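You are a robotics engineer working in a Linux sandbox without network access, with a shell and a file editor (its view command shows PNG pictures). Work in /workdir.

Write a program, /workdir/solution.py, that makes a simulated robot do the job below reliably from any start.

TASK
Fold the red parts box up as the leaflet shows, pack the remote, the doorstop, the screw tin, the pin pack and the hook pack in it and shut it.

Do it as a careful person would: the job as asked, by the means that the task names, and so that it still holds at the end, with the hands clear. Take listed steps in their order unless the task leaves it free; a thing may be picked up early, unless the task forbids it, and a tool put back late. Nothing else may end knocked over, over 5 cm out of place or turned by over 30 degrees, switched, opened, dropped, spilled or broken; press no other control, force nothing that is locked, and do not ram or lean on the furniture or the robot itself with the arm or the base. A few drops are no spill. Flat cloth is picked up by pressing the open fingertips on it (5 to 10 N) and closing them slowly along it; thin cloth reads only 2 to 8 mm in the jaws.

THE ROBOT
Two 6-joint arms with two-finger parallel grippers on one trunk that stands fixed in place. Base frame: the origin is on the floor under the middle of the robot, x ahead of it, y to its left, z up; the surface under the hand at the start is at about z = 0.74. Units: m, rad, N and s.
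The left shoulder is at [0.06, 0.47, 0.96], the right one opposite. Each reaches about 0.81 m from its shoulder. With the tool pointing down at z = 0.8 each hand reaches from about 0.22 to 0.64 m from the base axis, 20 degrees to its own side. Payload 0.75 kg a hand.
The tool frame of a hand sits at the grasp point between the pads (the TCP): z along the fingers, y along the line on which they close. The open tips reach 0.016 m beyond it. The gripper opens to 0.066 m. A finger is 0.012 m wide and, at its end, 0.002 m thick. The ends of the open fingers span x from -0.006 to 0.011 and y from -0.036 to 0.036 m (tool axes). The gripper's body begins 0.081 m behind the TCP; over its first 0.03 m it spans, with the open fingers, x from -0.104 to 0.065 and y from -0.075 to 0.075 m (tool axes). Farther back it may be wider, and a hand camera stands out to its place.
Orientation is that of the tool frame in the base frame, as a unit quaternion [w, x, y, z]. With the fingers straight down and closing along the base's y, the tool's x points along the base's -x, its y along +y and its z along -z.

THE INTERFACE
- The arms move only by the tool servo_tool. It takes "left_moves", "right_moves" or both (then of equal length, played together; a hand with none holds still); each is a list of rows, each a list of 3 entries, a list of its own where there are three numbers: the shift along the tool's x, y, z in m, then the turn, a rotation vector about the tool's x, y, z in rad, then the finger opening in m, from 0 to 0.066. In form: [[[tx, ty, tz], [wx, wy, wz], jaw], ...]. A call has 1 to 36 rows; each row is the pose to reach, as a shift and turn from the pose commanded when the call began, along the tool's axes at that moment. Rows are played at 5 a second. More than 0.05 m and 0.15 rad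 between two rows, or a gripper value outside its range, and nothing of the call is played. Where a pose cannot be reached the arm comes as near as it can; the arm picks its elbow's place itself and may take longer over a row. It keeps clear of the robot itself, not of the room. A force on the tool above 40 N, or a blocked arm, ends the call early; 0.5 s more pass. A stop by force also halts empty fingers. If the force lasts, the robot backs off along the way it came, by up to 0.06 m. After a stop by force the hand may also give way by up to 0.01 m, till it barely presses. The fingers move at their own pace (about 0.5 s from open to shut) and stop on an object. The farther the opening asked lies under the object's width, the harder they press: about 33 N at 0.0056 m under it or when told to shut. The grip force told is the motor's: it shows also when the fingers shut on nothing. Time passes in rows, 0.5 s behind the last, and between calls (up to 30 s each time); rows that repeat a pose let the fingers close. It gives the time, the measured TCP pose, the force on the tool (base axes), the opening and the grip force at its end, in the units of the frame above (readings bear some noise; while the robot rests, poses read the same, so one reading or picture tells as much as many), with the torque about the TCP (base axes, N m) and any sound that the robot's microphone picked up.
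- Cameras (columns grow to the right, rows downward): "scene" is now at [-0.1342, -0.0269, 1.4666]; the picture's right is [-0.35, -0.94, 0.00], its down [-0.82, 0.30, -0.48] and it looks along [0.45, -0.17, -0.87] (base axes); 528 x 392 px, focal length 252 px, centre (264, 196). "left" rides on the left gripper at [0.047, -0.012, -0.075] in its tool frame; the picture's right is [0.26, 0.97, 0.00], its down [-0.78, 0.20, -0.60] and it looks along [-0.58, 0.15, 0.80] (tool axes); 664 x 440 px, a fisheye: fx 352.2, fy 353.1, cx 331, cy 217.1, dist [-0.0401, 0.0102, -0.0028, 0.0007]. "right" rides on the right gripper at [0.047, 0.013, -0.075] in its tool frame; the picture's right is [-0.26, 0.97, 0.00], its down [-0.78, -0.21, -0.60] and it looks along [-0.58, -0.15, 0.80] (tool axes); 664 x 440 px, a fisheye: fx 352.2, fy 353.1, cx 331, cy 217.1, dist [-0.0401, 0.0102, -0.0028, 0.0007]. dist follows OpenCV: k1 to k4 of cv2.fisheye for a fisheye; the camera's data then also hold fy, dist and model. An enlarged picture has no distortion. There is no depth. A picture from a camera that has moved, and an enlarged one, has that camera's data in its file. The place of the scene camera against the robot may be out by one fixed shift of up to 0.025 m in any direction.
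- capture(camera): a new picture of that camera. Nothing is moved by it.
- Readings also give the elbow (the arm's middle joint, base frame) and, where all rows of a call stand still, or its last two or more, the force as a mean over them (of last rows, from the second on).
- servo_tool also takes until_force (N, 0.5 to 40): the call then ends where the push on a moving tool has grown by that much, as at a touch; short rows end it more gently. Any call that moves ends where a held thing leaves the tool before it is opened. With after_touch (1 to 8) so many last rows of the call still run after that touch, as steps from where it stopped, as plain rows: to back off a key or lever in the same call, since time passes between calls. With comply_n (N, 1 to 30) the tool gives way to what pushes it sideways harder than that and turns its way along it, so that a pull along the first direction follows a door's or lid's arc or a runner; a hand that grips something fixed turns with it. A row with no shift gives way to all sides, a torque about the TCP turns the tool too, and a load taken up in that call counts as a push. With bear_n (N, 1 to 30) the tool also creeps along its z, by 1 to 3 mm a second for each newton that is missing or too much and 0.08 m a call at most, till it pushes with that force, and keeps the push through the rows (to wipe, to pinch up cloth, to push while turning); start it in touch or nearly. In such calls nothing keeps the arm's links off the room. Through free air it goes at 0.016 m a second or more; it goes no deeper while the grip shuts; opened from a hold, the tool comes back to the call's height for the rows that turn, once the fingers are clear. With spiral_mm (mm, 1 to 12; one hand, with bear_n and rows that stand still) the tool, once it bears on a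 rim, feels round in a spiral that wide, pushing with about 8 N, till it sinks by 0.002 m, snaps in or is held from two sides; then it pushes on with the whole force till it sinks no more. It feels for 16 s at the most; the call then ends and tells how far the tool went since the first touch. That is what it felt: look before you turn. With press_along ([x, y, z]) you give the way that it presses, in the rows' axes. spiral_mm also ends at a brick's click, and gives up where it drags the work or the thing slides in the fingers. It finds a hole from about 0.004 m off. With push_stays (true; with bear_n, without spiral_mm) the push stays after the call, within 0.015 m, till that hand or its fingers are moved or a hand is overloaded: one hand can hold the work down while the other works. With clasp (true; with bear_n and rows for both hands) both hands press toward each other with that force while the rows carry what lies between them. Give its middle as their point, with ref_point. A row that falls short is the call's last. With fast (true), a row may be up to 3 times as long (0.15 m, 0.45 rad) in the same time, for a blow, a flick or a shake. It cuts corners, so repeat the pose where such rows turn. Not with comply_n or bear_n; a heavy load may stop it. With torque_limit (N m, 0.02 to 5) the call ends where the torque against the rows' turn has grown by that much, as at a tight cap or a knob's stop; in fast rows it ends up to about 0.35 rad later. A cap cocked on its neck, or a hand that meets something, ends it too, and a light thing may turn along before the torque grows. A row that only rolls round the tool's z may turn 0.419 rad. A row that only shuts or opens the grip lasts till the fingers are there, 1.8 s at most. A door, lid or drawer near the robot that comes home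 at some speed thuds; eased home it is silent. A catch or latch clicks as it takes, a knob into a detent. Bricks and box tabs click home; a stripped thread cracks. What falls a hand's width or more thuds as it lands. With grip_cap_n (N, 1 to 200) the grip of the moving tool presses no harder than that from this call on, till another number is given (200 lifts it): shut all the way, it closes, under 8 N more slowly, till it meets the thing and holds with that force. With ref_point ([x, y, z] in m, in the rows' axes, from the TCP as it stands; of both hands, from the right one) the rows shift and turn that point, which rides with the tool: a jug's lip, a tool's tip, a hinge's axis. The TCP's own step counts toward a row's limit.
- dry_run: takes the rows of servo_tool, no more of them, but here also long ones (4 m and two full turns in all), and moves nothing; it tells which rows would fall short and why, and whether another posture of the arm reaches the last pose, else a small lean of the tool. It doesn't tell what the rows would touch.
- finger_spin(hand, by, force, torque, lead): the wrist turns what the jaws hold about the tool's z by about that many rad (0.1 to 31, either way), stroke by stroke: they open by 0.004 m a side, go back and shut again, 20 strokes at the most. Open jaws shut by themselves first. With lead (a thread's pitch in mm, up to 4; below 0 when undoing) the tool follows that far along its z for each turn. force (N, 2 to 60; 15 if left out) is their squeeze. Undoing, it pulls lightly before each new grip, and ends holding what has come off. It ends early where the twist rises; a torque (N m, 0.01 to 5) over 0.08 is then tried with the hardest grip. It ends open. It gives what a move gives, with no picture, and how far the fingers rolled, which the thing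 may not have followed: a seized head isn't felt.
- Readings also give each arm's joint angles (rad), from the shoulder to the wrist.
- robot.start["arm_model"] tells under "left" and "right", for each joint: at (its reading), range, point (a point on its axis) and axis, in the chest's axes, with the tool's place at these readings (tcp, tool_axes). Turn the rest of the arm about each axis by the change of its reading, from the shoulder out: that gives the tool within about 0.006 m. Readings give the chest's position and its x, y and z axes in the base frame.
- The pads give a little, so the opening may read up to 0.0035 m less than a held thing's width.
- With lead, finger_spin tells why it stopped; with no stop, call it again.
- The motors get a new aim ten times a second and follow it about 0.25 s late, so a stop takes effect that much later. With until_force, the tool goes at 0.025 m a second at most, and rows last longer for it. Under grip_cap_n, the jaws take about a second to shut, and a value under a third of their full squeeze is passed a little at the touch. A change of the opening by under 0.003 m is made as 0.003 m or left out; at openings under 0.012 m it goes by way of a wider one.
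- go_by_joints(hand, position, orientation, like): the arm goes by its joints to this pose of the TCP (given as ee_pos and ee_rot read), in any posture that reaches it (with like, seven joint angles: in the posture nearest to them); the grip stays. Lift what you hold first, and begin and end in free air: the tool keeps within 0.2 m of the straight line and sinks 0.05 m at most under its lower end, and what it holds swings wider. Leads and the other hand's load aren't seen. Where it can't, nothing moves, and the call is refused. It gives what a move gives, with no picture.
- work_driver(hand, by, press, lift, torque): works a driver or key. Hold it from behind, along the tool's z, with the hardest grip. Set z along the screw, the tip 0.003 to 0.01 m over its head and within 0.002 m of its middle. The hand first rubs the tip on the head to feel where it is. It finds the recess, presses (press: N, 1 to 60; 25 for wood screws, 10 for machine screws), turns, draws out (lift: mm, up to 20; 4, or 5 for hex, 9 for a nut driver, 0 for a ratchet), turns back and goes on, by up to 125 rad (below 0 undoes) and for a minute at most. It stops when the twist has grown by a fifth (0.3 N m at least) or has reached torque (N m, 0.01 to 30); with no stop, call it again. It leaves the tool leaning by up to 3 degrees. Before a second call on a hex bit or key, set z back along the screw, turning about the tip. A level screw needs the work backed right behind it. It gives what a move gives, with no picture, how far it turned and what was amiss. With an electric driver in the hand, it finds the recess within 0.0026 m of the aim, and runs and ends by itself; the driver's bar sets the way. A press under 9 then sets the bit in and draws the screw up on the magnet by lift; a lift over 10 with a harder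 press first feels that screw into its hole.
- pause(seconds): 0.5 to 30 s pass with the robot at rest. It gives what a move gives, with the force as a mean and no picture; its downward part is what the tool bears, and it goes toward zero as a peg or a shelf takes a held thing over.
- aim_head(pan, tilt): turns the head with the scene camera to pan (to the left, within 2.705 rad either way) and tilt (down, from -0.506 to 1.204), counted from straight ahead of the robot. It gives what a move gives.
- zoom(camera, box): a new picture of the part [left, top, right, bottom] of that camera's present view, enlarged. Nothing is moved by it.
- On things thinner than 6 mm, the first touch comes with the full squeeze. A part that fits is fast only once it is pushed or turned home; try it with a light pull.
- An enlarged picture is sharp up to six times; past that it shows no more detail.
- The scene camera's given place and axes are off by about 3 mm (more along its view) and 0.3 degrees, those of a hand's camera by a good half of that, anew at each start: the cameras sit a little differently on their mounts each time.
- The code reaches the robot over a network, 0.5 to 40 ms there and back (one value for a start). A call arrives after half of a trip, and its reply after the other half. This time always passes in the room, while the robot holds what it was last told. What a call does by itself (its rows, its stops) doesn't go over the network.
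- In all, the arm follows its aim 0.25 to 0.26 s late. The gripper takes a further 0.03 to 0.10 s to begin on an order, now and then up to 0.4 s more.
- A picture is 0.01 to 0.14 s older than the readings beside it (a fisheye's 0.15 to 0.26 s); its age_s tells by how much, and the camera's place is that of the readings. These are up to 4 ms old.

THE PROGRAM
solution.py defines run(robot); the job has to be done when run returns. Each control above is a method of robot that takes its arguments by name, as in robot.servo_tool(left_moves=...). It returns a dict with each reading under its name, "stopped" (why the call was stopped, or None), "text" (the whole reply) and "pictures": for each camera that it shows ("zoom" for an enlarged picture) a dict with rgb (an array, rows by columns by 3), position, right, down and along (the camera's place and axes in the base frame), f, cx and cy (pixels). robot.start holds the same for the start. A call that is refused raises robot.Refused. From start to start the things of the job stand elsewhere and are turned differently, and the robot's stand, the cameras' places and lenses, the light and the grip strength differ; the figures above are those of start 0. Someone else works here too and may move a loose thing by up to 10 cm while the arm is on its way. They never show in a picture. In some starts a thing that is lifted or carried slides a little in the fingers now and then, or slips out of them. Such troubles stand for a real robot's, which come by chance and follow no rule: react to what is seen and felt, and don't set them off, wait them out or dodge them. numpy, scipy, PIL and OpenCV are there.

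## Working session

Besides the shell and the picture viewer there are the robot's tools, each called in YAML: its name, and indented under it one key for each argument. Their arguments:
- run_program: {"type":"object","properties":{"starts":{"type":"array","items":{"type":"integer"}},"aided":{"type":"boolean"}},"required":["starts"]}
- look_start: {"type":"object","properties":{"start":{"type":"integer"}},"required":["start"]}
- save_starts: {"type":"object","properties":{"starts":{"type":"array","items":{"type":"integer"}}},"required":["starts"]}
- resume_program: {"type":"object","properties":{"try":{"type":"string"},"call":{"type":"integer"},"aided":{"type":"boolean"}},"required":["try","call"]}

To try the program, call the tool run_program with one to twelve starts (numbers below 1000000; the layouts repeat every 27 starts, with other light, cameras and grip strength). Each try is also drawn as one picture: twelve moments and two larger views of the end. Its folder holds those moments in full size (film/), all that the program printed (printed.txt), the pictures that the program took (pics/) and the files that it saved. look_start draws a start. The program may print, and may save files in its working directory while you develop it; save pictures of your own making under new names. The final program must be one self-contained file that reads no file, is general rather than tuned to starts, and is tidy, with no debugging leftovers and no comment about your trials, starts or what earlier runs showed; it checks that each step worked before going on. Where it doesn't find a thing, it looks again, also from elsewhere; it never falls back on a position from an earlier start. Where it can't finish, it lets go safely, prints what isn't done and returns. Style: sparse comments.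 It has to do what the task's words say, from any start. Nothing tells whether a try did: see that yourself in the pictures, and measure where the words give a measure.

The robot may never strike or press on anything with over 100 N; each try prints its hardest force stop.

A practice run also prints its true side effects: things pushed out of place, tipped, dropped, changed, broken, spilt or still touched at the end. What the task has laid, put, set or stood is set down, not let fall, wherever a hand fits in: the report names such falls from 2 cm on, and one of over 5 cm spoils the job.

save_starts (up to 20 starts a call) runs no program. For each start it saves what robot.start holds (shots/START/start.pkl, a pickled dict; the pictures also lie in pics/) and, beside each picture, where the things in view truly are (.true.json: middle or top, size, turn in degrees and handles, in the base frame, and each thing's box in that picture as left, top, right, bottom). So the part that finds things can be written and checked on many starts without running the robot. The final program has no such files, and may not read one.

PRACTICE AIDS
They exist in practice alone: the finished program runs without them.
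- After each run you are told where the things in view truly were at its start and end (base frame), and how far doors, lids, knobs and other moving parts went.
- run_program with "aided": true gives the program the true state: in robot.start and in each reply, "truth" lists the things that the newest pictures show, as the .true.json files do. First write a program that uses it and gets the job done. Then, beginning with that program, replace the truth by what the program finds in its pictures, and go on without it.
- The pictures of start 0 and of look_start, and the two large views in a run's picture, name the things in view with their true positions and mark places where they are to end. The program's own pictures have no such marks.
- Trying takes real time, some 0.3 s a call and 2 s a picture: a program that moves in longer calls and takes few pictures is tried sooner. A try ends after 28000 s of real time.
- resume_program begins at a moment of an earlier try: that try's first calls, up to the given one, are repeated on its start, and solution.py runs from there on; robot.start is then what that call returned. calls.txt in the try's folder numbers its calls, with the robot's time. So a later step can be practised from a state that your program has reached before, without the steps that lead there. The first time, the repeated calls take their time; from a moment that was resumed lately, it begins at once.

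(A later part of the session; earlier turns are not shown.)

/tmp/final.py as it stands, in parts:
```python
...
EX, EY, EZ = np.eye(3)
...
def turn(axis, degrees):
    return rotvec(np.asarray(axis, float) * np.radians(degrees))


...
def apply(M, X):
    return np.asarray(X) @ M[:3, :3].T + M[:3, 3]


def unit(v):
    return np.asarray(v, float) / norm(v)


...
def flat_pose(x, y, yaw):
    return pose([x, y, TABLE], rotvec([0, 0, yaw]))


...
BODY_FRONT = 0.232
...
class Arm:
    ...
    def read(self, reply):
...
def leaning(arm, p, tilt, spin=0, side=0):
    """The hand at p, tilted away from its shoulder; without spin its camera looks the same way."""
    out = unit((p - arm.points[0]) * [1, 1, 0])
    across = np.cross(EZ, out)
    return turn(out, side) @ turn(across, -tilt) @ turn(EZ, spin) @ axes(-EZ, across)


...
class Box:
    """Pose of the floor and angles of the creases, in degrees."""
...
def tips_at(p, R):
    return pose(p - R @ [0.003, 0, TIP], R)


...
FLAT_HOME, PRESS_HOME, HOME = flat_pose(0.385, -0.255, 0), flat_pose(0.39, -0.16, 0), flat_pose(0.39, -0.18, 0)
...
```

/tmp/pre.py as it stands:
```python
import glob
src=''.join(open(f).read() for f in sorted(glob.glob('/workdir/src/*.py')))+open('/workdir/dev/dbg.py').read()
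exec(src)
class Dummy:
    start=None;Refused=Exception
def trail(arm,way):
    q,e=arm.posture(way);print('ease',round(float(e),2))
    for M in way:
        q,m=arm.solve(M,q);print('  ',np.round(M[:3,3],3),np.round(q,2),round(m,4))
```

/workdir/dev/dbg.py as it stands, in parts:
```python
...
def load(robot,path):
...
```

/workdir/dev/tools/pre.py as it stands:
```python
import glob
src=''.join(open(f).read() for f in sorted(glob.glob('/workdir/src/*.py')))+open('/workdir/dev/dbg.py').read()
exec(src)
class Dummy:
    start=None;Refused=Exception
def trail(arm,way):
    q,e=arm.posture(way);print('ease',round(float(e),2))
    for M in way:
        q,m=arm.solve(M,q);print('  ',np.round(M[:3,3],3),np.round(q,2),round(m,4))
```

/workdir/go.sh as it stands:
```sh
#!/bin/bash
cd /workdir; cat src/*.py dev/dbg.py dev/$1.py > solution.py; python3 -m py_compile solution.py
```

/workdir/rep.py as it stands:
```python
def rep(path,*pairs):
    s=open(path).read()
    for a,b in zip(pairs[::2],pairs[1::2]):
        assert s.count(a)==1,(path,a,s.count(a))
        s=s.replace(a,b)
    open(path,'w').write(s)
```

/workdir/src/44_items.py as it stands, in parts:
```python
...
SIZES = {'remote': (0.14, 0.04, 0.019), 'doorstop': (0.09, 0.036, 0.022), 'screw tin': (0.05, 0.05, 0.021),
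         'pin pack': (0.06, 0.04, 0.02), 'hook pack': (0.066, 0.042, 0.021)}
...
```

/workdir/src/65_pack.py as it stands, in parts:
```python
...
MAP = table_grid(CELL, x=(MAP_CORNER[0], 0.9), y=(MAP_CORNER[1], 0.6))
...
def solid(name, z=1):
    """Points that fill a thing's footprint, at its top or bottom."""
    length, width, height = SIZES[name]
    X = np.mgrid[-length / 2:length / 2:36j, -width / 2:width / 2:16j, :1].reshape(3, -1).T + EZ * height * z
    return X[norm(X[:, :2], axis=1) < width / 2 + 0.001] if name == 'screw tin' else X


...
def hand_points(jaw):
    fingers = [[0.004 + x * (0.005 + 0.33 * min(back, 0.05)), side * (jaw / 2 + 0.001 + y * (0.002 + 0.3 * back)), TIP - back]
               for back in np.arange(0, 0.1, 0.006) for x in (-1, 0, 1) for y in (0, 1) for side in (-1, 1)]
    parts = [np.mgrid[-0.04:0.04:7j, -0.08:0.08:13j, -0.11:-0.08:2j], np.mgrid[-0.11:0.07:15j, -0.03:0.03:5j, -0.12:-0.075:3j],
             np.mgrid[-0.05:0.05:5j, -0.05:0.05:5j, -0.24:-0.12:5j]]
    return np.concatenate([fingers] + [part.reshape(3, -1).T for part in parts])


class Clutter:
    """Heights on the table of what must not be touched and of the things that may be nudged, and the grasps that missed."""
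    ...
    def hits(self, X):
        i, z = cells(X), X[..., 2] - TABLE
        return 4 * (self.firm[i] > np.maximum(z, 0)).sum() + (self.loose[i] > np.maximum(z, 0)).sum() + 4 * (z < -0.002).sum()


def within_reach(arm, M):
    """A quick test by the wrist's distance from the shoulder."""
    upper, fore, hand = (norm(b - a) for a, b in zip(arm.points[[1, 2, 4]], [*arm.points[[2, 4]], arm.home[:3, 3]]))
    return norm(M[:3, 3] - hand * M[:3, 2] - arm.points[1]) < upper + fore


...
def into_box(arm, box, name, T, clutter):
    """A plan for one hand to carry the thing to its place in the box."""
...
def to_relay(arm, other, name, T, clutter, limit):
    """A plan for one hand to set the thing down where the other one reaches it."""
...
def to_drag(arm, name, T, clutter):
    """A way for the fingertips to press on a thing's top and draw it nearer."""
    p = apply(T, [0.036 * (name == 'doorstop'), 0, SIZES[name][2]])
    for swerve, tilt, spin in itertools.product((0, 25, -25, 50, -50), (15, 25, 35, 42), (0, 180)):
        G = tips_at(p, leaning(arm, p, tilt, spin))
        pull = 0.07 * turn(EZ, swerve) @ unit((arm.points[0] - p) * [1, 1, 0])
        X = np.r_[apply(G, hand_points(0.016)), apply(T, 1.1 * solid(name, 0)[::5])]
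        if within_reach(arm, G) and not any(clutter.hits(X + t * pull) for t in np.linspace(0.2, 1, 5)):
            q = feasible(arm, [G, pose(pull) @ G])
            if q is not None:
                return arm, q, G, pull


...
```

```bash
cd /workdir; cat > /tmp/t9.py <<'EOF'
exec(open('/tmp/pre.py').read())
import time
rig,x=load(Dummy,'/workdir/runs/077_start45/ck_fold_lid_edges.pkl');L,R=rig.arms
box=Box(None);box.__dict__.update(x['box']);box.B=HOME
others=(0.05 * (MAP[..., 0] < BODY_FRONT + 0.01)).astype(np.float32)
for name in ('remote','pin pack','screw tin'):
  for x_,y_,yaw in ((.267,.10,2),(.25,.1,90),(.245,.2,45),(.26,0,60),(.28,.05,0)):
    t0=time.time();T=flat_pose(x_,y_,np.radians(yaw));cl=Clutter(others,box,{name:T},name,[])
    plan=into_box(R,box,name,T,cl) or to_relay(L,R,name,T,cl,5) or to_relay(R,R,name,T,cl,5) or to_relay(L,R,name,T,cl,12)
    print(name,x_,y_,yaw,(plan[0].name,np.round(plan[3][0][:3,2],2),plan[2]) if plan else None,round(time.time()-t0,1))
EOF
python3 /tmp/t9.py | grep -v "relay cost"
```

```text
remote 0.267 0.1 2 ('left', array([ 0.,  0., -1.]), np.float64(0.064)) 2.0
remote 0.25 0.1 90 None 0.9
remote 0.245 0.2 45 None 0.8
remote 0.26 0 60 None 1.0
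remote 0.28 0.05 0 ('right', array([ 0.,  0., -1.]), np.float64(0.064)) 0.1
pin pack 0.267 0.1 2 ('left', array([ 0.,  0., -1.]), np.float64(0.064)) 1.9
pin pack 0.25 0.1 90 None 0.9
pin pack 0.245 0.2 45 None 0.8
pin pack 0.26 0 60 None 1.0
pin pack 0.28 0.05 0 ('right', array([ 0.,  0., -1.]), np.float64(0.064)) 0.0
screw tin 0.267 0.1 2 ('left', array([ 0.,  0., -1.]), np.float64(0.066)) 2.7
screw tin 0.25 0.1 90 ('left', array([-0.31,  0.  , -0.95]), np.float64(0.066)) 1.2
screw tin 0.245 0.2 45 ('left', array([-0.62,  0.  , -0.79]), np.float64(0.066)) 2.0
screw tin 0.26 0 60 ('right', array([-0.17,  0.  , -0.98]), np.float64(0.066)) 0.1
screw tin 0.28 0.05 0 ('right', array([ 0.,  0., -1.]), np.float64(0.066)) 0.1
```

```bash
cd /workdir; cat > /tmp/ed.py <<'EOF'
import sys; sys.path.insert(0,'/workdir')
from rep import rep
rep('/workdir/src/65_pack.py',
'''    """A way for the fingertips to press on a thing's top and draw it nearer."""
    p = apply(T, [0.036 * (name == 'doorstop'), 0, SIZES[name][2]])
    for swerve, tilt, spin in itertools.product((0, 25, -25, 50, -50), (15, 25, 35, 42), (0, 180)):
        G = tips_at(p, leaning(arm, p, tilt, spin))
        pull = 0.07 * turn(EZ, swerve) @ unit((arm.points[0] - p) * [1, 1, 0])
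        X = np.r_[apply(G, hand_points(0.016)), apply(T, 1.1 * solid(name, 0)[::5])]
        if within_reach(arm, G) and not any(clutter.hits(X + t * pull) for t in np.linspace(0.2, 1, 5)):
''',
'''    """A way for the fingertips to press on a thing's top and draw it nearer, or off the robot's body."""
    p = apply(T, [0.036 * (name == 'doorstop'), 0, SIZES[name][2]])
    way, tilts, spins = unit((arm.points[0] - p) * [1, 1, 0]), (15, 25, 35, 42), (0, 180)
    if T[0, 3] < 0.29:
        way, tilts, spins = EX, (0, -12), range(0, 360, 30)
    bottom = apply(T, 1.1 * solid(name, 0)[::5])
    for swerve, tilt, spin in itertools.product((0, 25, -25, 50, -50), tilts, spins):
        G, pull = tips_at(p, leaning(arm, p, tilt, spin)), 0.07 * turn(EZ, swerve) @ way
        X = np.r_[apply(G, hand_points(0.016)), bottom[bottom[:, 0] > BODY_FRONT + 0.01]]
        if within_reach(arm, G) and not any(clutter.hits(X + t * pull) for t in np.linspace(0.2, 1, 5)):
''')
EOF
python3 /tmp/ed.py; cat > /tmp/t9.py <<'EOF'
exec(open('/tmp/pre.py').read())
import time
rig,x=load(Dummy,'/workdir/runs/077_start45/ck_fold_lid_edges.pkl');L,R=rig.arms
box=Box(None);box.__dict__.update(x['box']);box.B=HOME
others=(0.05 * (MAP[..., 0] < BODY_FRONT + 0.01)).astype(np.float32)
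for name in ('doorstop','pin pack'):
  for x_,y_,yaw in ((.25,.1,90),(.245,.2,45),(.26,0,60),(.24,.3,90),(.68,.1,0)):
    t0=time.time();T=flat_pose(x_,y_,np.radians(yaw));cl=Clutter(others,box,{name:T},name,[])
    plan=to_drag(R,name,T,cl) or to_drag(L,name,T,cl)
    print(name,x_,y_,yaw,(plan[0].name,np.round(plan[2][:3,2],2),plan[3]) if plan else None,round(time.time()-t0,1))
EOF
python3 /tmp/t9.py; ./go.sh full
```

```text
doorstop 0.25 0.1 90 ('left', array([ 0.,  0., -1.]), array([0.07, 0.  , 0.  ])) 0.1
doorstop 0.245 0.2 45 ('left', array([ 0.,  0., -1.]), array([0.07, 0.  , 0.  ])) 0.1
doorstop 0.26 0 60 ('right', array([ 0.,  0., -1.]), array([0.07, 0.  , 0.  ])) 0.0
doorstop 0.24 0.3 90 None 0.2
doorstop 0.68 0.1 0 None 0.0
pin pack 0.25 0.1 90 ('left', array([ 0.,  0., -1.]), array([0.07, 0.  , 0.  ])) 0.3
pin pack 0.245 0.2 45 ('left', array([ 0.,  0., -1.]), array([0.07, 0.  , 0.  ])) 0.1
pin pack 0.26 0 60 ('right', array([ 0.,  0., -1.]), array([0.07, 0.  , 0.  ])) 0.1
pin pack 0.24 0.3 90 None 0.1
pin pack 0.68 0.1 0 ('left', array([ 0.57, -0.34, -0.74]), array([-0.0601,  0.0359,  0.    ])) 0.1
```

run_program:
  starts: [28,30,32,35]
  aided: true

```text
start 28: the program ran to its end; ended at 1464 s after 908 calls; force stops 1, the hardest at 40 N; side effects: none; picture: runs/079_start28/film.png
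truly, at the start (base frame, m): red parts box middle [0.421, -0.171, 0.741], turned 146.0 degrees; remote middle [0.349, 0.106, 0.749], turned -80.0 degrees; red parts box inside top [0.42, -0.173, 0.743], turned 146.0 degrees; doorstop middle [0.366, 0.253, 0.751], turned -11.0 degrees; screw tin middle [0.544, 0.226, 0.75], turned 69.0 degrees; pin pack middle [0.647, 0.15, 0.75], turned -155.0 degrees; hook pack middle [0.522, 0.112, 0.75], turned -173.0 degrees; narrow film roll middle [0.54, 0.34, 0.79], turned 90.0 degrees; new brake middle [0.44, 0.34, 0.756], turned 90.0 degrees; top hub middle [0.33, 0.34, 0.756], turned 90.0 degrees; red parts box right side middle [0.314, -0.1, 0.741], turned to 0.0 degrees (shut 90.0, open 0.0); red parts box back wall middle [0.355, -0.27, 0.741], turned to -0.0 degrees (shut 90.0, open 0.0); red parts box front wall middle [0.486, -0.073, 0.741], turned to -0.0 degrees (shut 90.0, open 0.0); red parts box right back ear middle [0.249, -0.198, 0.741], turned to 0.0 degrees (shut 90.0, open 0.0); red parts box right front ear middle [0.38, -0.002, 0.741], turned to -0.0 degrees (shut 90.0, open 0.0); tension knob middle [0.33, 0.43, 0.752], turned 90.0 degrees
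truly, at the end (base frame, m): red parts box inside top [0.376, -0.18, 0.743], turned 180.0 degrees; hook pack middle [0.321, -0.22, 0.753], turned 179.0 degrees; tension knob middle [0.33, 0.43, 0.752], turned 90.0 degrees; top hub middle [0.33, 0.34, 0.756], turned 90.0 degrees; worn brake middle [0.33, 0.525, 0.756], turned 90.0 degrees; new brake middle [0.44, 0.34, 0.756], turned 90.0 degrees; film dispenser stand middle [0.455, 0.475, 0.817], turned -90.0 degrees; narrow film roll middle [0.54, 0.34, 0.79], turned 90.0 degrees
truly, parts that move: red parts box right side turns from 90 (shut) to 0 (open) degrees: 0 at the start, 0 to 143.9 on the way, 88.6 at the end; red parts box back wall turns from 90 (shut) to 0 (open) degrees: -0 at the start, -1.2 to 90.4 on the way, 88.7 at the end; red parts box front wall turns from 90 (shut) to 0 (open) degrees: -0 at the start, -2 to 90.9 on the way, 89.6 at the end; red parts box right back ear turns from 90 (shut) to 0 (open) degrees: 0 at the start, -20.9 to 155.8 on the way, 90.1 at the end; red parts box right front ear turns from 90 (shut) to 0 (open) degrees: -0 at the start, -20.9 to 154.8 on the way, 89.6 at the end; red parts box left side turns from 90 (shut) to 0 (open) degrees: 0 at the start, 0 to 142 on the way, 89.5 at the end; red parts box wall top turns from 90 (shut) to 0 (open) degrees: -0 at the start, -0.1 to 80.2 on the way, 78.7 at the end; red parts box left back ear turns from 90 (shut) to 0 (open) degrees: 0 at the start, -15.7 to 154.9 on the way, 89.7 at the end
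 lid=68 nbe=90 top=79
   tuck [68.  89.   1.7] -0.3 [ 0.1 -0.7 -1.1]       [0.376, -0.18, 0.741] 0/0 back=90 fbe=90 ffe=90 flap=91 front=90 inner=100 lid=68 nbe=90 top=79
   tuck [68.  99.5  2.3] -0.7 [-1.2 -1.2  1.9]       [0.376, -0.18, 0.741] 0/0 back=90 fbe=90 ffe=90 flap=101 front=90 inner=100 lid=68 nbe=90 top=79
   tuck [ 68.  110.    2.7] -0.0 [-0.5  0.  -0.4]       [0.376, -0.18, 0.741] 0/0 back=90 fbe=90 ffe=90 flap=112 front=90 inner=100 lid=68 nbe=90 top=79
   tuck [ 68.  110.    2.4] -0.7 [-0.3 -0.6 -1.1]       [0.376, -0.18, 0.741] 0/0 back=90 fbe=90 ffe=90 flap=112 front=90 inner=100 lid=68 nbe=90 top=79
   tuck [ 72.  110.    1.9] 0.4 [-0.4  0.1  0.6]       [0.376, -0.18, 0.741] 0/0 back=90 fbe=90 ffe=90 flap=110 front=90 inner=100 lid=72 nbe=90 top=79
   tuck [ 76.  110.    1.7] 1.0 [-0.3 -0.2  1.4]       [0.376, -0.18, 0.741] 0/0 back=88 fbe=90 ffe=90 flap=108 front=90 inner=100 lid=78 nbe=90 top=79
   tuck [ 79.  110.    1.7] 2.3 [-0.1  0.3  0.2]       [0.376, -0.18, 0.741] 0/0 back=87 fbe=90 ffe=90 flap=105 front=90 inner=100 lid=83 nbe=90 top=79
eased    t=1435 l tip [ 0.9 74.8 68. ] off [-2.1  1.8 -3.9] rot [ 0.2 -0.1 -0.2] F [-9.2  9.8  2.4] w 0.0286 0.1
       [0.376, -0.178, 0.741] 0/0 back=89 fbe=90 ffe=90 flap=93 front=90 inner=100 nbe=90 nfe=90 top=79
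on lid   t=1441 r tip [11.7 29.4 79.1] off [1.7 2.4 2.3] rot [ 0.4 -0.4 -0.1] F [ 1.1 -0.4  4.1] w 0.0502 0.0
       [0.376, -0.178, 0.741] 0/0 far=89 ffe=90 fw=91 flap=93 front=90 inner=100 lid=85 nfe=90 top=79
press    t=1444 r tip [10.4 28.5 73.3] off [ 0.4  0.8 -0.4] rot [ 0.1  0.  -0.1] F [1.2 0.  5.3] w 0.05 0.2
       [0.376, -0.178, 0.741] 0/0 far=89 ffe=90 fw=91 flap=92 front=90 inner=100 lid=86 nw=90 top=79
press    t=1446 r tip [10.3 29.4 67. ] off [ 0.3  0.9 -1.3] rot [ 0.   0.  -0.1] F [0.  0.1 4.6] w 0.0502 0.1
       [0.376, -0.178, 0.741] 0/0 far=89 ffe=90 fw=91 flap=90 front=90 inner=100 lid=88 nw=90 top=79
press    t=1447 r tip [10.3 29.7 62.2] off [ 0.3  0.7 -0.8] rot [ 0.1 -0.1 -0.3] F [ 1.2 -0.2  5. ] w 0.0502 0.1
       [0.376, -0.178, 0.741] 0/0 far=89 ffe=90 fw=91 flap=89 front=90 inner=100 lid=90 nw=90 top=79
press    t=1448 r tip [ 8.8 28.9 54.8] off [-1.2 -0.4 -2.8] rot [-0.1  0.   0.3] F [-1.8 -1.5  5.3] w 0.0504 0.1
       [0.376, -0.178, 0.741] 0/0 far=90 ffe=90 fw=91 flap=86 front=90 inner=100 lid=94 nfe=90 top=79
   locate 0.8 [ 0.38  -0.175] 0.3 back=88 lid=92 near=88 nbe=91 far=90 fbe=90 | T [0.376, -0.178, 0.741] 0/0 
CHECKPOINT shut_box call 908

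start 30: the program ran to its end; ended at 1155 s after 748 calls; force stops 0; side effects: none; picture: runs/079_start30/film.png
truly, at the start (base frame, m): red parts box middle [0.464, -0.28, 0.741], turned -157.0 degrees; remote middle [0.345, 0.003, 0.749], turned -79.0 degrees; red parts box inside top [0.465, -0.281, 0.743], turned -157.0 degrees; doorstop middle [0.602, 0.108, 0.751], turned 44.0 degrees; screw tin middle [0.411, 0.081, 0.75], turned 95.0 degrees; pin pack middle [0.307, 0.135, 0.75], turned 117.0 degrees; hook pack middle [0.572, -0.055, 0.75], turned -132.0 degrees; red parts box front wall middle [0.418, -0.171, 0.741], turned to -0.0 degrees (shut 90.0, open 0.0); red parts box wall top middle [0.407, -0.143, 0.741], turned to -0.0 degrees (shut 90.0, open 0.0); top hub middle [0.33, 0.24, 0.756], turned 90.0 degrees; red parts box inner wall middle [0.396, -0.116, 0.741], turned to -0.0 degrees (shut 90.0, open 0.0); red parts box right front ear middle [0.301, -0.221, 0.741], turned to -0.0 degrees (shut 90.0, open 0.0); new brake middle [0.44, 0.24, 0.756], turned 90.0 degrees; red parts box right side middle [0.346, -0.329, 0.741], turned to 0.0 degrees (shut 90.0, open 0.0); red parts box left front ear middle [0.537, -0.122, 0.741], turned to -0.0 degrees (shut 90.0, open 0.0); narrow film roll middle [0.54, 0.24, 0.79], turned 90.0 degrees
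truly, at the end (base frame, m): red parts box middle [0.311, -0.169, 0.741], turned -127.0 degrees; remote middle [0.347, -0.121, 0.752], turned 57.0 degrees; red parts box inside top [0.312, -0.17, 0.743], turned -127.0 degrees; doorstop middle [0.294, -0.156, 0.754], turned 143.0 degrees; screw tin middle [0.354, -0.204, 0.753], turned 64.0 degrees; pin pack middle [0.247, -0.189, 0.753], turned -127.0 degrees; hook pack middle [0.571, -0.052, 0.75], turned -126.0 degrees; worn brake middle [0.33, 0.425, 0.756], turned 90.0 degrees; tension knob middle [0.33, 0.33, 0.752], turned 90.0 degrees; top hub middle [0.33, 0.24, 0.756], turned 90.0 degrees; film dispenser stand middle [0.455, 0.375, 0.817], turned -90.0 degrees; red parts box right lid wing middle [0.441, -0.387, 0.762], turned to 91.8 degrees (shut 90.0, open 0.0); new brake middle [0.44, 0.24, 0.756], turned 90.0 degrees; scrap tray middle [0.48, 0.528, 0.754], turned -90.0 degrees
truly, parts that move: red parts box front wall turns from 90 (shut) to 0 (open) degrees: -0 at the start, -1.9 to 91.6 on the way, 89.5 at the end; red parts box wall top turns from 90 (shut) to 0 (open) degrees: -0 at the start, -0.2 to 80.2 on the way, 78.6 at the end; red parts box inner wall turns from 90 (shut) to 0 (open) degrees: -0 at the start, -0 to 154.8 on the way, 100.5 at the end; red parts box right front ear turns from 90 (shut) to 0 (open) degrees: -0 at the start, -16.7 to 155.8 on the way, 89.6 at the end; red parts box right side turns from 90 (shut) to 0 (open) degrees: 0 at the start, 0 to 142.3 on the way, 88.6 at the end; red parts box left front ear turns from 90 (shut) to 0 (open) degrees: -0 at the start, -5.7 to 149.5 on the way, 89.6 at the end; red parts box left side turns from 90 (shut) to 0 (open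) degrees: 0 at the start, 0 to 137.4 on the way, 90.4 at the end; red parts box right lid wing turns from 90 (shut) to 0 (open) degrees: 0 at the start, 0 to 157.8 on the way, 91.8 at the end
=89 | T [0.311, -0.169, 0.741] 53/0 nw=92
   locate 0.22 [ 0.482 -0.306] -36.1 near=83 nbe=90 far=85 fbe=90 | T [0.311, -0.169, 0.741] 53/0 nw=92
   locate 0.2 [ 0.496 -0.308] -37.7 near=87 nbe=90 far=97 fbe=89 | T [0.311, -0.169, 0.741] 53/0 nw=92
   locate 0.23 [ 0.482 -0.306] -36.0 near=82 nbe=90 far=85 fbe=89 | T [0.311, -0.169, 0.741] 53/0 nw=92
   locate 0.2 [ 0.496 -0.308] -37.7 near=87 nbe=90 far=97 fbe=89 | T [0.311, -0.169, 0.741] 53/0 nw=92
   locate 0.23 [ 0.482 -0.306] -36.0 near=83 nbe=90 far=85 fbe=89 | T [0.311, -0.169, 0.741] 53/0 nw=92
   locate 0.2 [ 0.496 -0.308] -37.7 near=87 nbe=90 far=97 fbe=89 | T [0.311, -0.169, 0.741] 53/0 nw=92
   locate 0.22 [ 0.482 -0.306] -36.1 near=83 nbe=90 far=85 fbe=90 | T [0.311, -0.169, 0.741] 53/0 nw=92
   locate 0.2 [ 0.496 -0.308] -37.7 near=87 nbe=90 far=97 fbe=89 | T [0.311, -0.169, 0.741] 53/0 nw=92
   locate 0.23 [ 0.482 -0.306] -36.1 near=83 nbe=90 far=85 fbe=90 | T [0.311, -0.169, 0.741] 53/0 nw=92
   locate 0.21 [ 0.496 -0.308] -37.7 near=87 nbe=90 far=98 fbe=89 | T [0.311, -0.169, 0.741] 53/0 nw=92
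   locate 0.22 [ 0.482 -0.306] -36.1 near=83 nbe=90 far=85 fbe=90 | T [0.311, -0.169, 0.741] 53/0 nw=92
   locate 0.2 [ 0.496 -0.308] -37.7 near=87 nbe=90 far=97 fbe=89 | T [0.311, -0.169, 0.741] 53/0 nw=92
   locate 0.22 [ 0.482 -0.306] -36.1 near=83 nbe=90 far=85 fbe=90 | T [0.311, -0.169, 0.741] 53/0 nw=92
   locate 0.2 [ 0.496 -0.308] -37.7 near=87 nbe=90 far=97 fbe=89 | T [0.311, -0.169, 0.741] 53/0 nw=92
   locate 0.22 [ 0.482 -0.306] -36.1 near=83 nbe=90 far=85 fbe=90 | T [0.311, -0.169, 0.741] 53/0 nw=92
   locate 0.2 [ 0.496 -0.308] -37.8 near=87 nbe=90 far=97 fbe=89 | T [0.311, -0.169, 0.741] 53/0 nw=92
   locate 0.23 [ 0.482 -0.306] -36.1 near=83 nbe=90 far=85 fbe=89 | T [0.311, -0.169, 0.741] 53/0 nw=92
   locate 0.21 [ 0.496 -0.308] -37.7 near=87 nbe=90 far=98 fbe=89 | T [0.311, -0.169, 0.741] 53/0 nw=92
   locate 0.23 [ 0.482 -0.306] -36.0 near=83 nbe=90 far=85 fbe=89 | T [0.311, -0.169, 0.741] 53/0 nw=92
   locate 0.2 [ 0.496 -0.308] -37.7 near=87 nbe=90 far=97 fbe=89 | T [0.311, -0.169, 0.741] 53/0 nw=92
   locate 0.23 [ 0.482 -0.306] -36.0 near=83 nbe=90 far=85 fbe=90 | T [0.311, -0.169, 0.741] 53/0 nw=92
   locate 0.21 [ 0.496 -0.308] -37.7 near=87 nbe=90 far=98 fbe=89 | T [0.311, -0.169, 0.741] 53/0 nw=92
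   locate 0.22 [ 0.482 -0.306] -36.1 near=83 nbe=90 far=85 fbe=90 | T [0.311, -0.169, 0.741] 53/0 nw=92
Given up: not packed: hook pack. Not done: pack the things, shut the lid.

start 32: the program ran to its end; ended at 1482 s after 940 calls; force stops 1, the hardest at 47 N; side effects: none; picture: runs/079_start32/film.png
truly, at the start (base frame, m): red parts box middle [0.387, -0.352, 0.741], turned -169.0 degrees; remote middle [0.373, -0.018, 0.749], turned -76.0 degrees; red parts box inside top [0.387, -0.354, 0.743], turned -169.0 degrees; doorstop middle [0.292, 0.101, 0.751], turned -26.0 degrees; screw tin middle [0.396, 0.118, 0.75], turned 8.0 degrees; pin pack middle [0.521, 0.053, 0.75], turned -105.0 degrees; hook pack middle [0.604, -0.049, 0.75], turned 8.0 degrees; top hub middle [0.28, 0.19, 0.756], turned 90.0 degrees; new brake middle [0.39, 0.19, 0.756], turned 90.0 degrees; narrow film roll middle [0.49, 0.19, 0.79], turned 90.0 degrees; tension knob middle [0.28, 0.28, 0.752], turned 90.0 degrees; red parts box front wall middle [0.365, -0.236, 0.741], turned to -0.0 degrees (shut 90.0, open 0.0); red parts box wall top middle [0.359, -0.206, 0.741], turned to -0.0 degrees (shut 90.0, open 0.0); film dispenser stand middle [0.405, 0.325, 0.817], turned -90.0 degrees; red parts box inner wall middle [0.353, -0.178, 0.741], turned to -0.0 degrees (shut 90.0, open 0.0); red parts box right front ear middle [0.239, -0.261, 0.741], turned to -0.0 degrees (shut 90.0, open 0.0)
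truly, at the end (base frame, m): red parts box middle [0.397, -0.181, 0.741], turned 179.0 degrees; red parts box inside top [0.397, -0.182, 0.743], turned 179.0 degrees; hook pack middle [0.344, -0.224, 0.753], turned -1.0 degrees; worn brake middle [0.28, 0.375, 0.756], turned 90.0 degrees; tension knob middle [0.28, 0.28, 0.752], turned 90.0 degrees; film dispenser stand middle [0.405, 0.325, 0.817], turned -90.0 degrees; scrap tray middle [0.43, 0.478, 0.754], turned -90.0 degrees; top hub middle [0.28, 0.19, 0.756], turned 90.0 degrees; new brake middle [0.39, 0.19, 0.756], turned 90.0 degrees
truly, parts that move: red parts box front wall turns from 90 (shut) to 0 (open) degrees: -0 at the start, -1.7 to 92.7 on the way, 89.6 at the end; red parts box wall top turns from 90 (shut) to 0 (open) degrees: -0 at the start, -0.1 to 80.9 on the way, 79.4 at the end; red parts box inner wall turns from 90 (shut) to 0 (open) degrees: -0 at the start, -0 to 155 on the way, 99.7 at the end; red parts box right front ear turns from 90 (shut) to 0 (open) degrees: -0 at the start, -28.2 to 155.5 on the way, 89.6 at the end; red parts box right side turns from 90 (shut) to 0 (open) degrees: 0 at the start, 0 to 147 on the way, 88.6 at the end; red parts box left front ear turns from 90 (shut) to 0 (open) degrees: -0 at the start, -10.9 to 149.7 on the way, 89.6 at the end; red parts box left side turns from 90 (shut) to 0 (open) degrees: 0 at the start, 0 to 139.9 on the way, 89.4 at the end; red parts box right lid wing turns from 90 (shut) to 0 (open) degrees: 0 at the start, 0 to 159.4 on the way, 92.5 at the end
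=90 ffe=90 flap=88 front=90 inner=100 lid=68 nbe=90 top=80
   tuck [68.  99.6  1.8] -0.9 [-1.7 -1.6  0.2]       [0.397, -0.181, 0.741] 0/0 back=90 fbe=90 ffe=90 flap=100 front=90 inner=100 lid=69 nbe=90 top=80
   tuck [ 68.  110.    2.2] -2.5 [-0.4 -3.1  3.5]       [0.397, -0.18, 0.741] -1/0 back=89 fbe=90 ffe=90 flap=112 front=90 inner=100 lid=68 nbe=90 top=80
   tuck [ 68.  110.    1.1] -2.1 [-0.5 -2.9  3.7]       [0.397, -0.18, 0.741] -1/0 back=89 fbe=90 ffe=90 flap=111 front=90 inner=100 lid=68 nbe=90 top=80
   tuck [ 72.  110.    0.2] 0.7 [-0.3 -0.3  2.2]       [0.397, -0.18, 0.741] -1/0 back=88 fbe=90 ffe=90 flap=105 front=90 inner=100 lid=73 nbe=90 top=80
   tuck [ 76.  110.    0.1] 2.1 [0.1 0.2 3. ]       [0.397, -0.18, 0.741] -1/0 back=87 fbe=90 ffe=90 flap=102 front=90 inner=100 lid=79 nbe=90 top=80
   tuck [ 79.  110.    0.4] 3.2 [0.  1.  1.7]       [0.397, -0.181, 0.741] -1/0 back=87 fbe=89 ffe=90 flap=100 front=90 inner=100 lid=83 nbe=89 top=80
eased    t=1451 l tip [ 2.6 70.8 74.7] off [-0.4 -2.2  2.9] rot [-0.2 -0.3 -0.3] F [-10.5  13.3   2. ] w 0.0286 0.1
       [0.397, -0.181, 0.741] -1/0 back=87 fbe=89 ffe=90 flap=93 front=90 inner=100 lid=84 nbe=89 top=80
on lid   t=1457 r tip [ 9.7 27.2 78.6] off [-0.3  0.1  1.7] rot [ 0.  -0.1  0. ] F [-6.8 -5.4  4.9] w 0.0502 0.1
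       [0.397, -0.181, 0.741] -1/0 far=89 ffe=90 fw=90 flap=92 front=90 inner=100 lid=83 nfe=90 top=80
press    t=1460 r tip [10.9 28.1 74.4] off [0.9 0.5 0.8] rot [ 0.1 -0.3 -0. ] F [1.9 0.4 5.1] w 0.0502 0.3
       [0.397, -0.18, 0.741] -1/0 far=89 ffe=90 fw=90 flap=92 front=90 inner=100 lid=85 nw=93 top=80
press    t=1462 r tip [10.9 29.2 69.9] off [0.9 0.8 1.6] rot [ 0.2 -0.3 -0.2] F [2.1 0.  6.1] w 0.0502 0.1
       [0.397, -0.18, 0.741] -1/0 far=89 ffe=90 fw=90 flap=91 front=90 inner=100 lid=87 nw=93 top=80
press    t=1463 r tip [10.9 29.8 63.6] off [0.9 0.8 0.6] rot [ 0.2 -0.3 -0.2] F [1.3 1.3 5.4] w 0.0499 0.1
       [0.397, -0.18, 0.741] -1/0 far=89 ffe=90 fw=90 flap=89 front=90 inner=100 lid=90 nw=93 top=80
press    t=1464 r tip [10.7 29.7 57.3] off [ 0.7  0.4 -0.3] rot [ 0.2 -0.1 -0.5] F [0.8 0.4 6.3] w 0.0499 0.1
       [0.397, -0.18, 0.741] -1/0 far=89 ffe=90 fw=90 flap=87 front=90 inner=100 lid=93 nfe=90 top=79
   locate 0.64 [ 0.39  -0.177] -0.4 back=88 lid=92 near=86 nbe=90 far=90 fbe=90 | T [0.397, -0.181, 0.741] -1/0 
   locate 0.94 [ 0.391 -0.177] -0.4 back=84 lid=94 near=87 nbe=90 far=90 fbe=90 | T [0.397, -0.181, 0.741] -1/0 
CHECKPOINT shut_box call 940

start 35: the program ran to its end; ended at 1426 s after 880 calls; force stops 0; side effects: none; picture: runs/079_start35/film.png
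truly, at the start (base frame, m): red parts box middle [0.431, -0.198, 0.741], turned -151.0 degrees; remote middle [0.495, 0.168, 0.749], turned -168.0 degrees; red parts box inside top [0.432, -0.2, 0.743], turned -151.0 degrees; doorstop middle [0.315, 0.222, 0.751], turned -153.0 degrees; screw tin middle [0.641, 0.222, 0.75], turned -142.0 degrees; pin pack middle [0.587, 0.133, 0.75], turned -142.0 degrees; hook pack middle [0.357, 0.132, 0.75], turned 75.0 degrees; red parts box right front ear middle [0.262, -0.158, 0.741], turned to -0.0 degrees (shut 90.0, open 0.0); red parts box front wall middle [0.373, -0.095, 0.741], turned to -0.0 degrees (shut 90.0, open 0.0); red parts box wall top middle [0.359, -0.069, 0.741], turned to -0.0 degrees (shut 90.0, open 0.0); red parts box inner wall middle [0.345, -0.043, 0.741], turned to -0.0 degrees (shut 90.0, open 0.0); red parts box right side middle [0.319, -0.261, 0.741], turned to 0.0 degrees (shut 90.0, open 0.0); top hub middle [0.33, 0.34, 0.756], turned 90.0 degrees; red parts box left front ear middle [0.486, -0.033, 0.741], turned to -0.0 degrees (shut 90.0, open 0.0); red parts box left side middle [0.543, -0.135, 0.741], turned to 0.0 degrees (shut 90.0, open 0.0); red parts box right back ear middle [0.377, -0.363, 0.741], turned to 0.0 degrees (shut 90.0, open 0.0)
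truly, at the end (base frame, m): red parts box middle [0.39, -0.174, 0.741], turned -180.0 degrees; red parts box inside top [0.39, -0.176, 0.743], turned -180.0 degrees; hook pack middle [0.337, -0.215, 0.753], turned 0.0 degrees; tension knob middle [0.33, 0.43, 0.752], turned 90.0 degrees; top hub middle [0.33, 0.34, 0.756], turned 90.0 degrees; worn brake middle [0.33, 0.525, 0.756], turned 90.0 degrees; new brake middle [0.44, 0.34, 0.756], turned 90.0 degrees; film dispenser stand middle [0.455, 0.475, 0.817], turned -90.0 degrees; narrow film roll middle [0.54, 0.34, 0.79], turned 90.0 degrees
truly, parts that move: red parts box right front ear turns from 90 (shut) to 0 (open) degrees: -0 at the start, -11.5 to 155.4 on the way, 89.6 at the end; red parts box front wall turns from 90 (shut) to 0 (open) degrees: -0 at the start, -2.3 to 91.1 on the way, 89.6 at the end; red parts box wall top turns from 90 (shut) to 0 (open) degrees: -0 at the start, -0.2 to 79.7 on the way, 78.1 at the end; red parts box inner wall turns from 90 (shut) to 0 (open) degrees: -0 at the start, -0 to 155.1 on the way, 100.9 at the end; red parts box right side turns from 90 (shut) to 0 (open) degrees: 0 at the start, 0 to 140.2 on the way, 88.5 at the end; red parts box left front ear turns from 90 (shut) to 0 (open) degrees: -0 at the start, -10.9 to 149.4 on the way, 89.6 at the end; red parts box left side turns from 90 (shut) to 0 (open) degrees: 0 at the start, 0 to 139.9 on the way, 89.5 at the end; red parts box right back ear turns from 90 (shut) to 0 (open) degrees: 0 at the start, -11.4 to 155.5 on the way, 90.7 at the end
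=101 lid=67 nbe=90 top=78
   tuck [68.  88.5  2.4] 1.2 [0.1 0.2 1.1]       [0.389, -0.175, 0.741] 0/0 back=90 fbe=90 ffe=90 flap=86 front=90 inner=101 lid=68 nbe=90 top=78
   tuck [68.  99.3  3.4] -0.9 [-2.9 -1.3  1.3]       [0.389, -0.174, 0.741] 0/0 back=90 fbe=90 ffe=90 flap=102 front=90 inner=101 lid=67 nbe=90 top=78
   tuck [ 68.  110.    3.8] -1.7 [-2.  -1.8  4.8]       [0.389, -0.174, 0.741] 0/0 back=90 fbe=90 ffe=90 flap=112 front=90 inner=101 lid=66 nbe=90 top=78
   tuck [ 68. 110.   3.] -2.5 [-2.2 -2.7  4.8]       [0.389, -0.174, 0.741] 0/0 back=90 fbe=90 ffe=90 flap=113 front=90 inner=101 lid=65 nbe=90 top=78
   tuck [ 72.  110.    1.9] 1.0 [-1.9  0.6  0.4]       [0.389, -0.174, 0.741] 0/0 back=90 fbe=90 ffe=90 flap=109 front=90 inner=101 lid=72 nbe=90 top=78
   tuck [ 76.  110.    1.9] 0.7 [-1.8 -0.1  2.9]       [0.389, -0.174, 0.741] 0/0 back=90 fbe=90 ffe=90 flap=110 front=90 inner=101 lid=76 nbe=90 top=78
   tuck [ 79.  110.    1.8] 1.3 [-1.6 -0.1  3. ]       [0.39, -0.174, 0.741] 0/0 back=89 fbe=90 ffe=90 flap=109 front=90 inner=101 lid=80 nbe=90 top=78
eased    t=1398 l tip [ 4.  73.6 74. ] off [1.  0.7 2.2] rot [-0.3 -0.3  0.2] F [-10.9  14.    1.2] w 0.0277 0.0
       [0.39, -0.174, 0.741] 0/0 back=90 fbe=90 ffe=90 flap=95 front=90 inner=101 lid=82 nbe=91 top=78
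on lid   t=1404 r tip [12.6 28.2 78.9] off [2.6 1.2 2. ] rot [ 0.5 -0.6 -0.1] F [ 0.9 -0.9  5. ] w 0.0504 0.1
       [0.39, -0.174, 0.741] 0/0 far=89 ffe=90 fw=90 flap=92 front=90 inner=101 lid=84 nfe=90 top=78
press    t=1407 r tip [11.1 27.6 73.1] off [ 1.1 -0.1 -0.6] rot [ 0.2 -0.1 -0.2] F [ 0.1 -1.   4.8] w 0.0504 0.2
       [0.39, -0.174, 0.741] 0/0 far=89 ffe=90 fw=90 flap=92 front=90 inner=101 lid=86 nw=93 top=78
press    t=1408 r tip [11.  28.4 68. ] off [ 1.  -0.  -0.3] rot [ 0.3 -0.  -0.2] F [ 0.  -1.   6.1] w 0.0504 0.3
       [0.39, -0.174, 0.741] 0/0 far=89 ffe=90 fw=90 flap=90 front=90 inner=101 lid=88 nw=93 top=78
press    t=1409 r tip [10.2 28.5 61.6] off [ 0.2 -0.5 -1.4] rot [0.  0.1 0. ] F [-1.2 -1.1  4.4] w 0.0504 0.0
       [0.39, -0.174, 0.741] 0/0 far=89 ffe=90 fw=90 flap=89 front=90 inner=101 lid=91 nw=93 top=78
press    t=1410 r tip [10.4 29.  56.7] off [ 0.4 -0.3 -0.9] rot [-0.2 -0.2  0. ] F [2.  0.6 5.2] w 0.0504 0.2
       [0.39, -0.174, 0.741] 0/0 far=89 ffe=90 fw=90 flap=87 front=90 inner=101 lid=93 nfe=90 top=78
   locate 0.79 [ 0.389 -0.179] -0.3 back=88 lid=92 near=88 nbe=91 far=90 fbe=90 | T [0.39, -0.174, 0.741] 0/0 
CHECKPOINT shut_box call 880
```

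```bash
cd /workdir; python3 sumry.py 079 | cut -c1-230 | grep -v "^CK\|^PLAN" | awk 'length>70' | head -40; echo; grep -n "PLAN\|hand sees\|stopped\|TRUE\|down  \|STOP\|^set\|^grip\|^NOTE\|locate\|STEP\|dragged" runs/079_start30/printed.txt | sed -n '/PLAN/,$p' | cut -c1-170 | head -70 | tail -28
```

```text
86s near/up#1 0.99 [STOP 87 servo_tool stopped in row 15 (right hand): the force on the tool passed its limit ] [stopped in row 15 (right hand): the force on the tool passed] 0.99 
Given up: not packed: hook pack. Not done: pack the things, shut the lid.
920s box/in place#0 0.9 0.97 0.93 [STOP 529 servo_tool stopped in row 2 (right hand): the force on the tool passed its limit ] [stopped in row 2 (right hand): the force on the tool passed ] 0.97 

317:   TRUE pin pack [0.332, 0.012, 0.75] 111.0 1
318:   locate 0.97 [ 0.395 -0.178] -0.3 near=88 nbe=90 far=88 fbe=90 | T [0.395, -0.172, 0.741] 0/0 fw=92 flap=67 nw=92
324:PLAN pin pack right
325:   hand sees pin pack 0.9 [-1.  0.  0.] -0.8 z [ 0.  0. -1.]
326:   hand sees pin pack 0.83 [0.5 0.  0. ] -0.8 z [ 0.  0. -1.]
327:down     t=1083 r tip [335.4   9.6 744.6] off [-0.3  0.6  0.6] rot [ 0.4  0.2 -0.1] F [-0.4  0.   3.8] w 0.066 0.0
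328:grip     t=1087 r tip [334.2   7.8 741.3] off [-1.5 -1.2 -2.7] rot [-0.2  0.6 -0.4] F [ -6.8 -11.3   3.1] w 0.0393 8.0
329:set      t=1097 r tip [ 338.9 -137.3  744.8] off [-0.8  2.2  1.5] rot [0.3 0.  0. ] F [1.  1.3 5.3] w 0.0393 8.1
330:   TRUE pin pack [0.341, -0.134, 0.753] -179.0 1
331:   locate 0.97 [ 0.393 -0.178] 0.1 near=88 nbe=90 far=88 fbe=89 | T [0.394, -0.172, 0.741] 1/0 fw=92 flap=67 nw=92
338:PLAN hook pack right
339:   hand sees hook pack 1.0 [-1.   0.5  0. ] -1.5 z [ 0.39  0.07 -0.92]
340:   hand sees hook pack 1.0 [-1.  0.  0.] -1.5 z [ 0.39  0.07 -0.92]
341:down     t=1114 r tip [577.6 -61.9 751.7] off [1.4 1.5 2.2] rot [ 0.2 -0.5 -0.1] F [4.3 3.3 3.7] w 0.0609 0.0
342:grip     t=1117 r tip [576.2 -64.3 749.7] off [-0.  -0.9  0.1] rot [-0.3 -0.2 -0.1] F [2.6 2.1 4.6] w 0.048 6.9
343:set      t=1126 r tip [343.6  19.1 772.9] off [ 8.6  9.1 24.2] rot [ 1.6 -1.9  1.8] F [-2.5 -8.5 29.5] w 0.0453 8.1
344:   TRUE hook pack [0.34, 0.023, 0.772] -102.0 5
345:   stopped: the thing is not down
346:   locate 0.17 [ 0.487 -0.304] -37.3 near=84 nbe=90 far=88 fbe=89 | T [0.311, -0.169, 0.741] 53/0 nw=92
347:   locate 0.22 [ 0.483 -0.306] -36.1 near=83 nbe=90 far=86 fbe=89 | T [0.311, -0.169, 0.741] 53/0 nw=92
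348:   locate 0.2 [ 0.496 -0.308] -37.8 near=87 nbe=90 far=97 fbe=89 | T [0.311, -0.169, 0.741] 53/0 nw=92
349:   locate 0.23 [ 0.482 -0.306] -36.1 near=83 nbe=90 far=85 fbe=90 | T [0.311, -0.169, 0.741] 53/0 nw=92
350:   locate 0.24 [ 0.482 -0.304] -36.9 near=85 nbe=90 far=84 fbe=89 | T [0.311, -0.169, 0.741] 53/0 nw=92
351:   locate 0.22 [ 0.482 -0.306] -36.1 near=83 nbe=90 far=85 fbe=90 | T [0.311, -0.169, 0.741] 53/0 nw=92
352:   locate 0.2 [ 0.496 -0.308] -37.7 near=87 nbe=90 far=97 fbe=89 | T [0.311, -0.169, 0.741] 53/0 nw=92
353:   locate 0.22 [ 0.482 -0.306] -36.1 near=83 nbe=90 far=85 fbe=90 | T [0.311, -0.169, 0.741] 53/0 nw=92
354:   locate 0.21 [ 0.496 -0.308] -37.7 near=87 nbe=90 far=98 fbe=89 | T [0.311, -0.169, 0.741] 53/0 nw=92
355:   locate 0.22 [ 0.482 -0.306] -36.1 near=83 nbe=90 far=85 fbe=90 | T [0.311, -0.169, 0.741] 53/0 nw=92
```

```bash
cd /workdir; sed -n 332,338p runs/079_start30/printed.txt | cut -c1-150; n=$(grep -n "t=1114" runs/079_start30/trace.txt | head -1 | cut -d: -f1); sed -n "$((n-5)),$((n+16))p" runs/079_start30/trace.txt | sed 's/ \(fbe\|ffe\|nbe\|nfe\|front\|inner\|top\|near\|far\|fw\|nw\|flap\)=[0-9]*//g' | cut -c1-150; ls runs/079_start30/film; ls runs/079_start30/pics | grep -n right | tail -3
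```

```text
   look remote 0.77 [ 0.453 -0.177  0.743] 94
   look doorstop 0.86 [ 0.394 -0.157  0.743] 90
   look screw tin 1.0 [ 0.392 -0.231  0.743] -6
   look pin pack 0.98 [ 0.339 -0.139  0.743] 91
   look hook pack 0.95 [ 0.573 -0.062  0.74 ] 139
   relay cost 4.8 jaw 0.06045262183966176
PLAN hook pack right
675 t=1104 go_by r n=0 p=[ 304. -615. 1079.] z=[ 0.01  0.02 -1.  ] w=0.0492 0.2 F=[7.1, -4.5, 3.2] | [0.394, -0.172, 0.741] 1/0
684 t=1108 go_by r n=0 p=[558. -58. 911.] z=[ 0.39  0.09 -0.92] w=0.0492 0.0 F=[-9.7, -8.4, 0.6] | [0.394, -0.172, 0.741] 1/0
685 t=1110 servo r n=8 p=[559. -60. 820.] z=[ 0.39  0.08 -0.92] w=0.066 0.0 F=[-0.3, 0.2, 3.5] | [0.394, -0.172, 0.741] 1/0
687 t=1111 servo r n=3 p=[572. -59. 794.] z=[ 0.39  0.08 -0.92] w=0.0609 0.0 F=[-13.8, -12.5, 2.1] | [0.394, -0.172, 0.741] 1/0
688 t=1112 servo r n=1 p=[572. -60. 790.] z=[ 0.38  0.08 -0.92] w=0.0609 0.0 F=[-6.5, -6.5, 2.1] | [0.394, -0.172, 0.741] 1/0
690 t=1114 servo r n=5 p=[572. -59. 766.] z=[ 0.39  0.08 -0.92] w=0.0609 0.8 F=[-13.0, -12.2, 3.7] | [0.394, -0.172, 0.741] 1/0
691 t=1114 servo r n=1 p=[572. -59. 766.] z=[ 0.39  0.08 -0.92] w=0.0609 0.0 F=[4.3, 3.3, 3.7] | [0.394, -0.172, 0.741] 1/0
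692 t=1117 servo r n=8 p=[571. -61. 764.] z=[ 0.39  0.07 -0.92] w=0.048 6.9 F=[2.6, 2.1, 4.6] | [0.394, -0.172, 0.741] 1/0
693 t=1119 servo r n=4 p=[566. -64. 776.] z=[ 0.36  0.06 -0.93] w=0.0456 8.9 F=[5.9, 5.8, -7.5] | [0.394, -0.172, 0.741] 1/0
694 t=1123 servo r n=18 p=[333.   8. 795.] z=[ 0.33  0.21 -0.92] w=0.0453 8.0 F=[6.5, 11.2, -2.1] | [0.312, -0.162, 0.741] 50/0
695 t=1124 servo r n=1 p=[333.   8. 795.] z=[ 0.33  0.21 -0.92] w=0.0453 8.5 F=[3.4, 4.4, 9.5] | [0.312, -0.162, 0.741] 50/0
696 t=1124 servo r n=1 p=[333.   8. 794.] z=[ 0.33  0.21 -0.92] w=0.0453 8.4 F=[0.6, -4.4, 10.9] | [0.312, -0.162, 0.741] 50/0
697 t=1126 servo r n=7 p=[339.  17. 787.] z=[ 0.35  0.25 -0.9 ] w=0.0453 8.1 F=[-2.5, -8.5, 29.5] | [0.312, -0.162, 0.742] 50/0
698 t=1134 servo r n=33 p=[570. -56. 766.] z=[ 0.38  0.08 -0.92] w=0.0453 8.3 F=[-13.9, -11.5, 8.9] | [0.311, -0.169, 0.741] 53/0
699 t=1135 servo r n=6 p=[570. -55. 765.] z=[ 0.38  0.08 -0.92] w=0.0543 0.0 F=[-1.5, -1.1, 7.1] | [0.311, -0.169, 0.741] 53/0
700 t=1137 servo r n=4 p=[566. -57. 784.] z=[ 0.36  0.07 -0.93] w=0.0543 0.0 F=[9.7, 8.6, -7.4] | [0.311, -0.169, 0.741] 53/0
701 t=1138 servo r n=3 p=[566. -57. 844.] z=[ 0.37  0.08 -0.93] w=0.0543 0.0 F=[10.9, 11.2, -5.0] | [0.311, -0.169, 0.741] 53/0
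702 t=1139 servo r n=3 p=[566. -57. 848.] z=[ 0.36  0.08 -0.93] w=0.066 0.1 F=[0.5, 0.4, -4.8] | [0.311, -0.169, 0.741] 53/0
703 t=1140 servo r n=4 p=[543. -63. 897.] z=[ 0.36  0.07 -0.93] w=0.066 0.2 F=[16.6, 15.3, -1.1] | [0.311, -0.169, 0.741] 53/0
704 t=1143 go_by r n=0 p=[ 305. -614. 1080.] z=[ 0.02  0.02 -1.  ] w=0.066 0.1 F=[7.5, -4.1, 3.2] | [0.311, -0.169, 0.741] 53/0
00_0s.png
01_31s.png
02_66s.png
03_117s.png
04_166s.png
05_264s.png
06_374s.png
07_550s.png
08_645s.png
09_800s.png
10_936s.png
11_1155s.png
342:745_right.png
343:748_right.json
344:748_right.png
```

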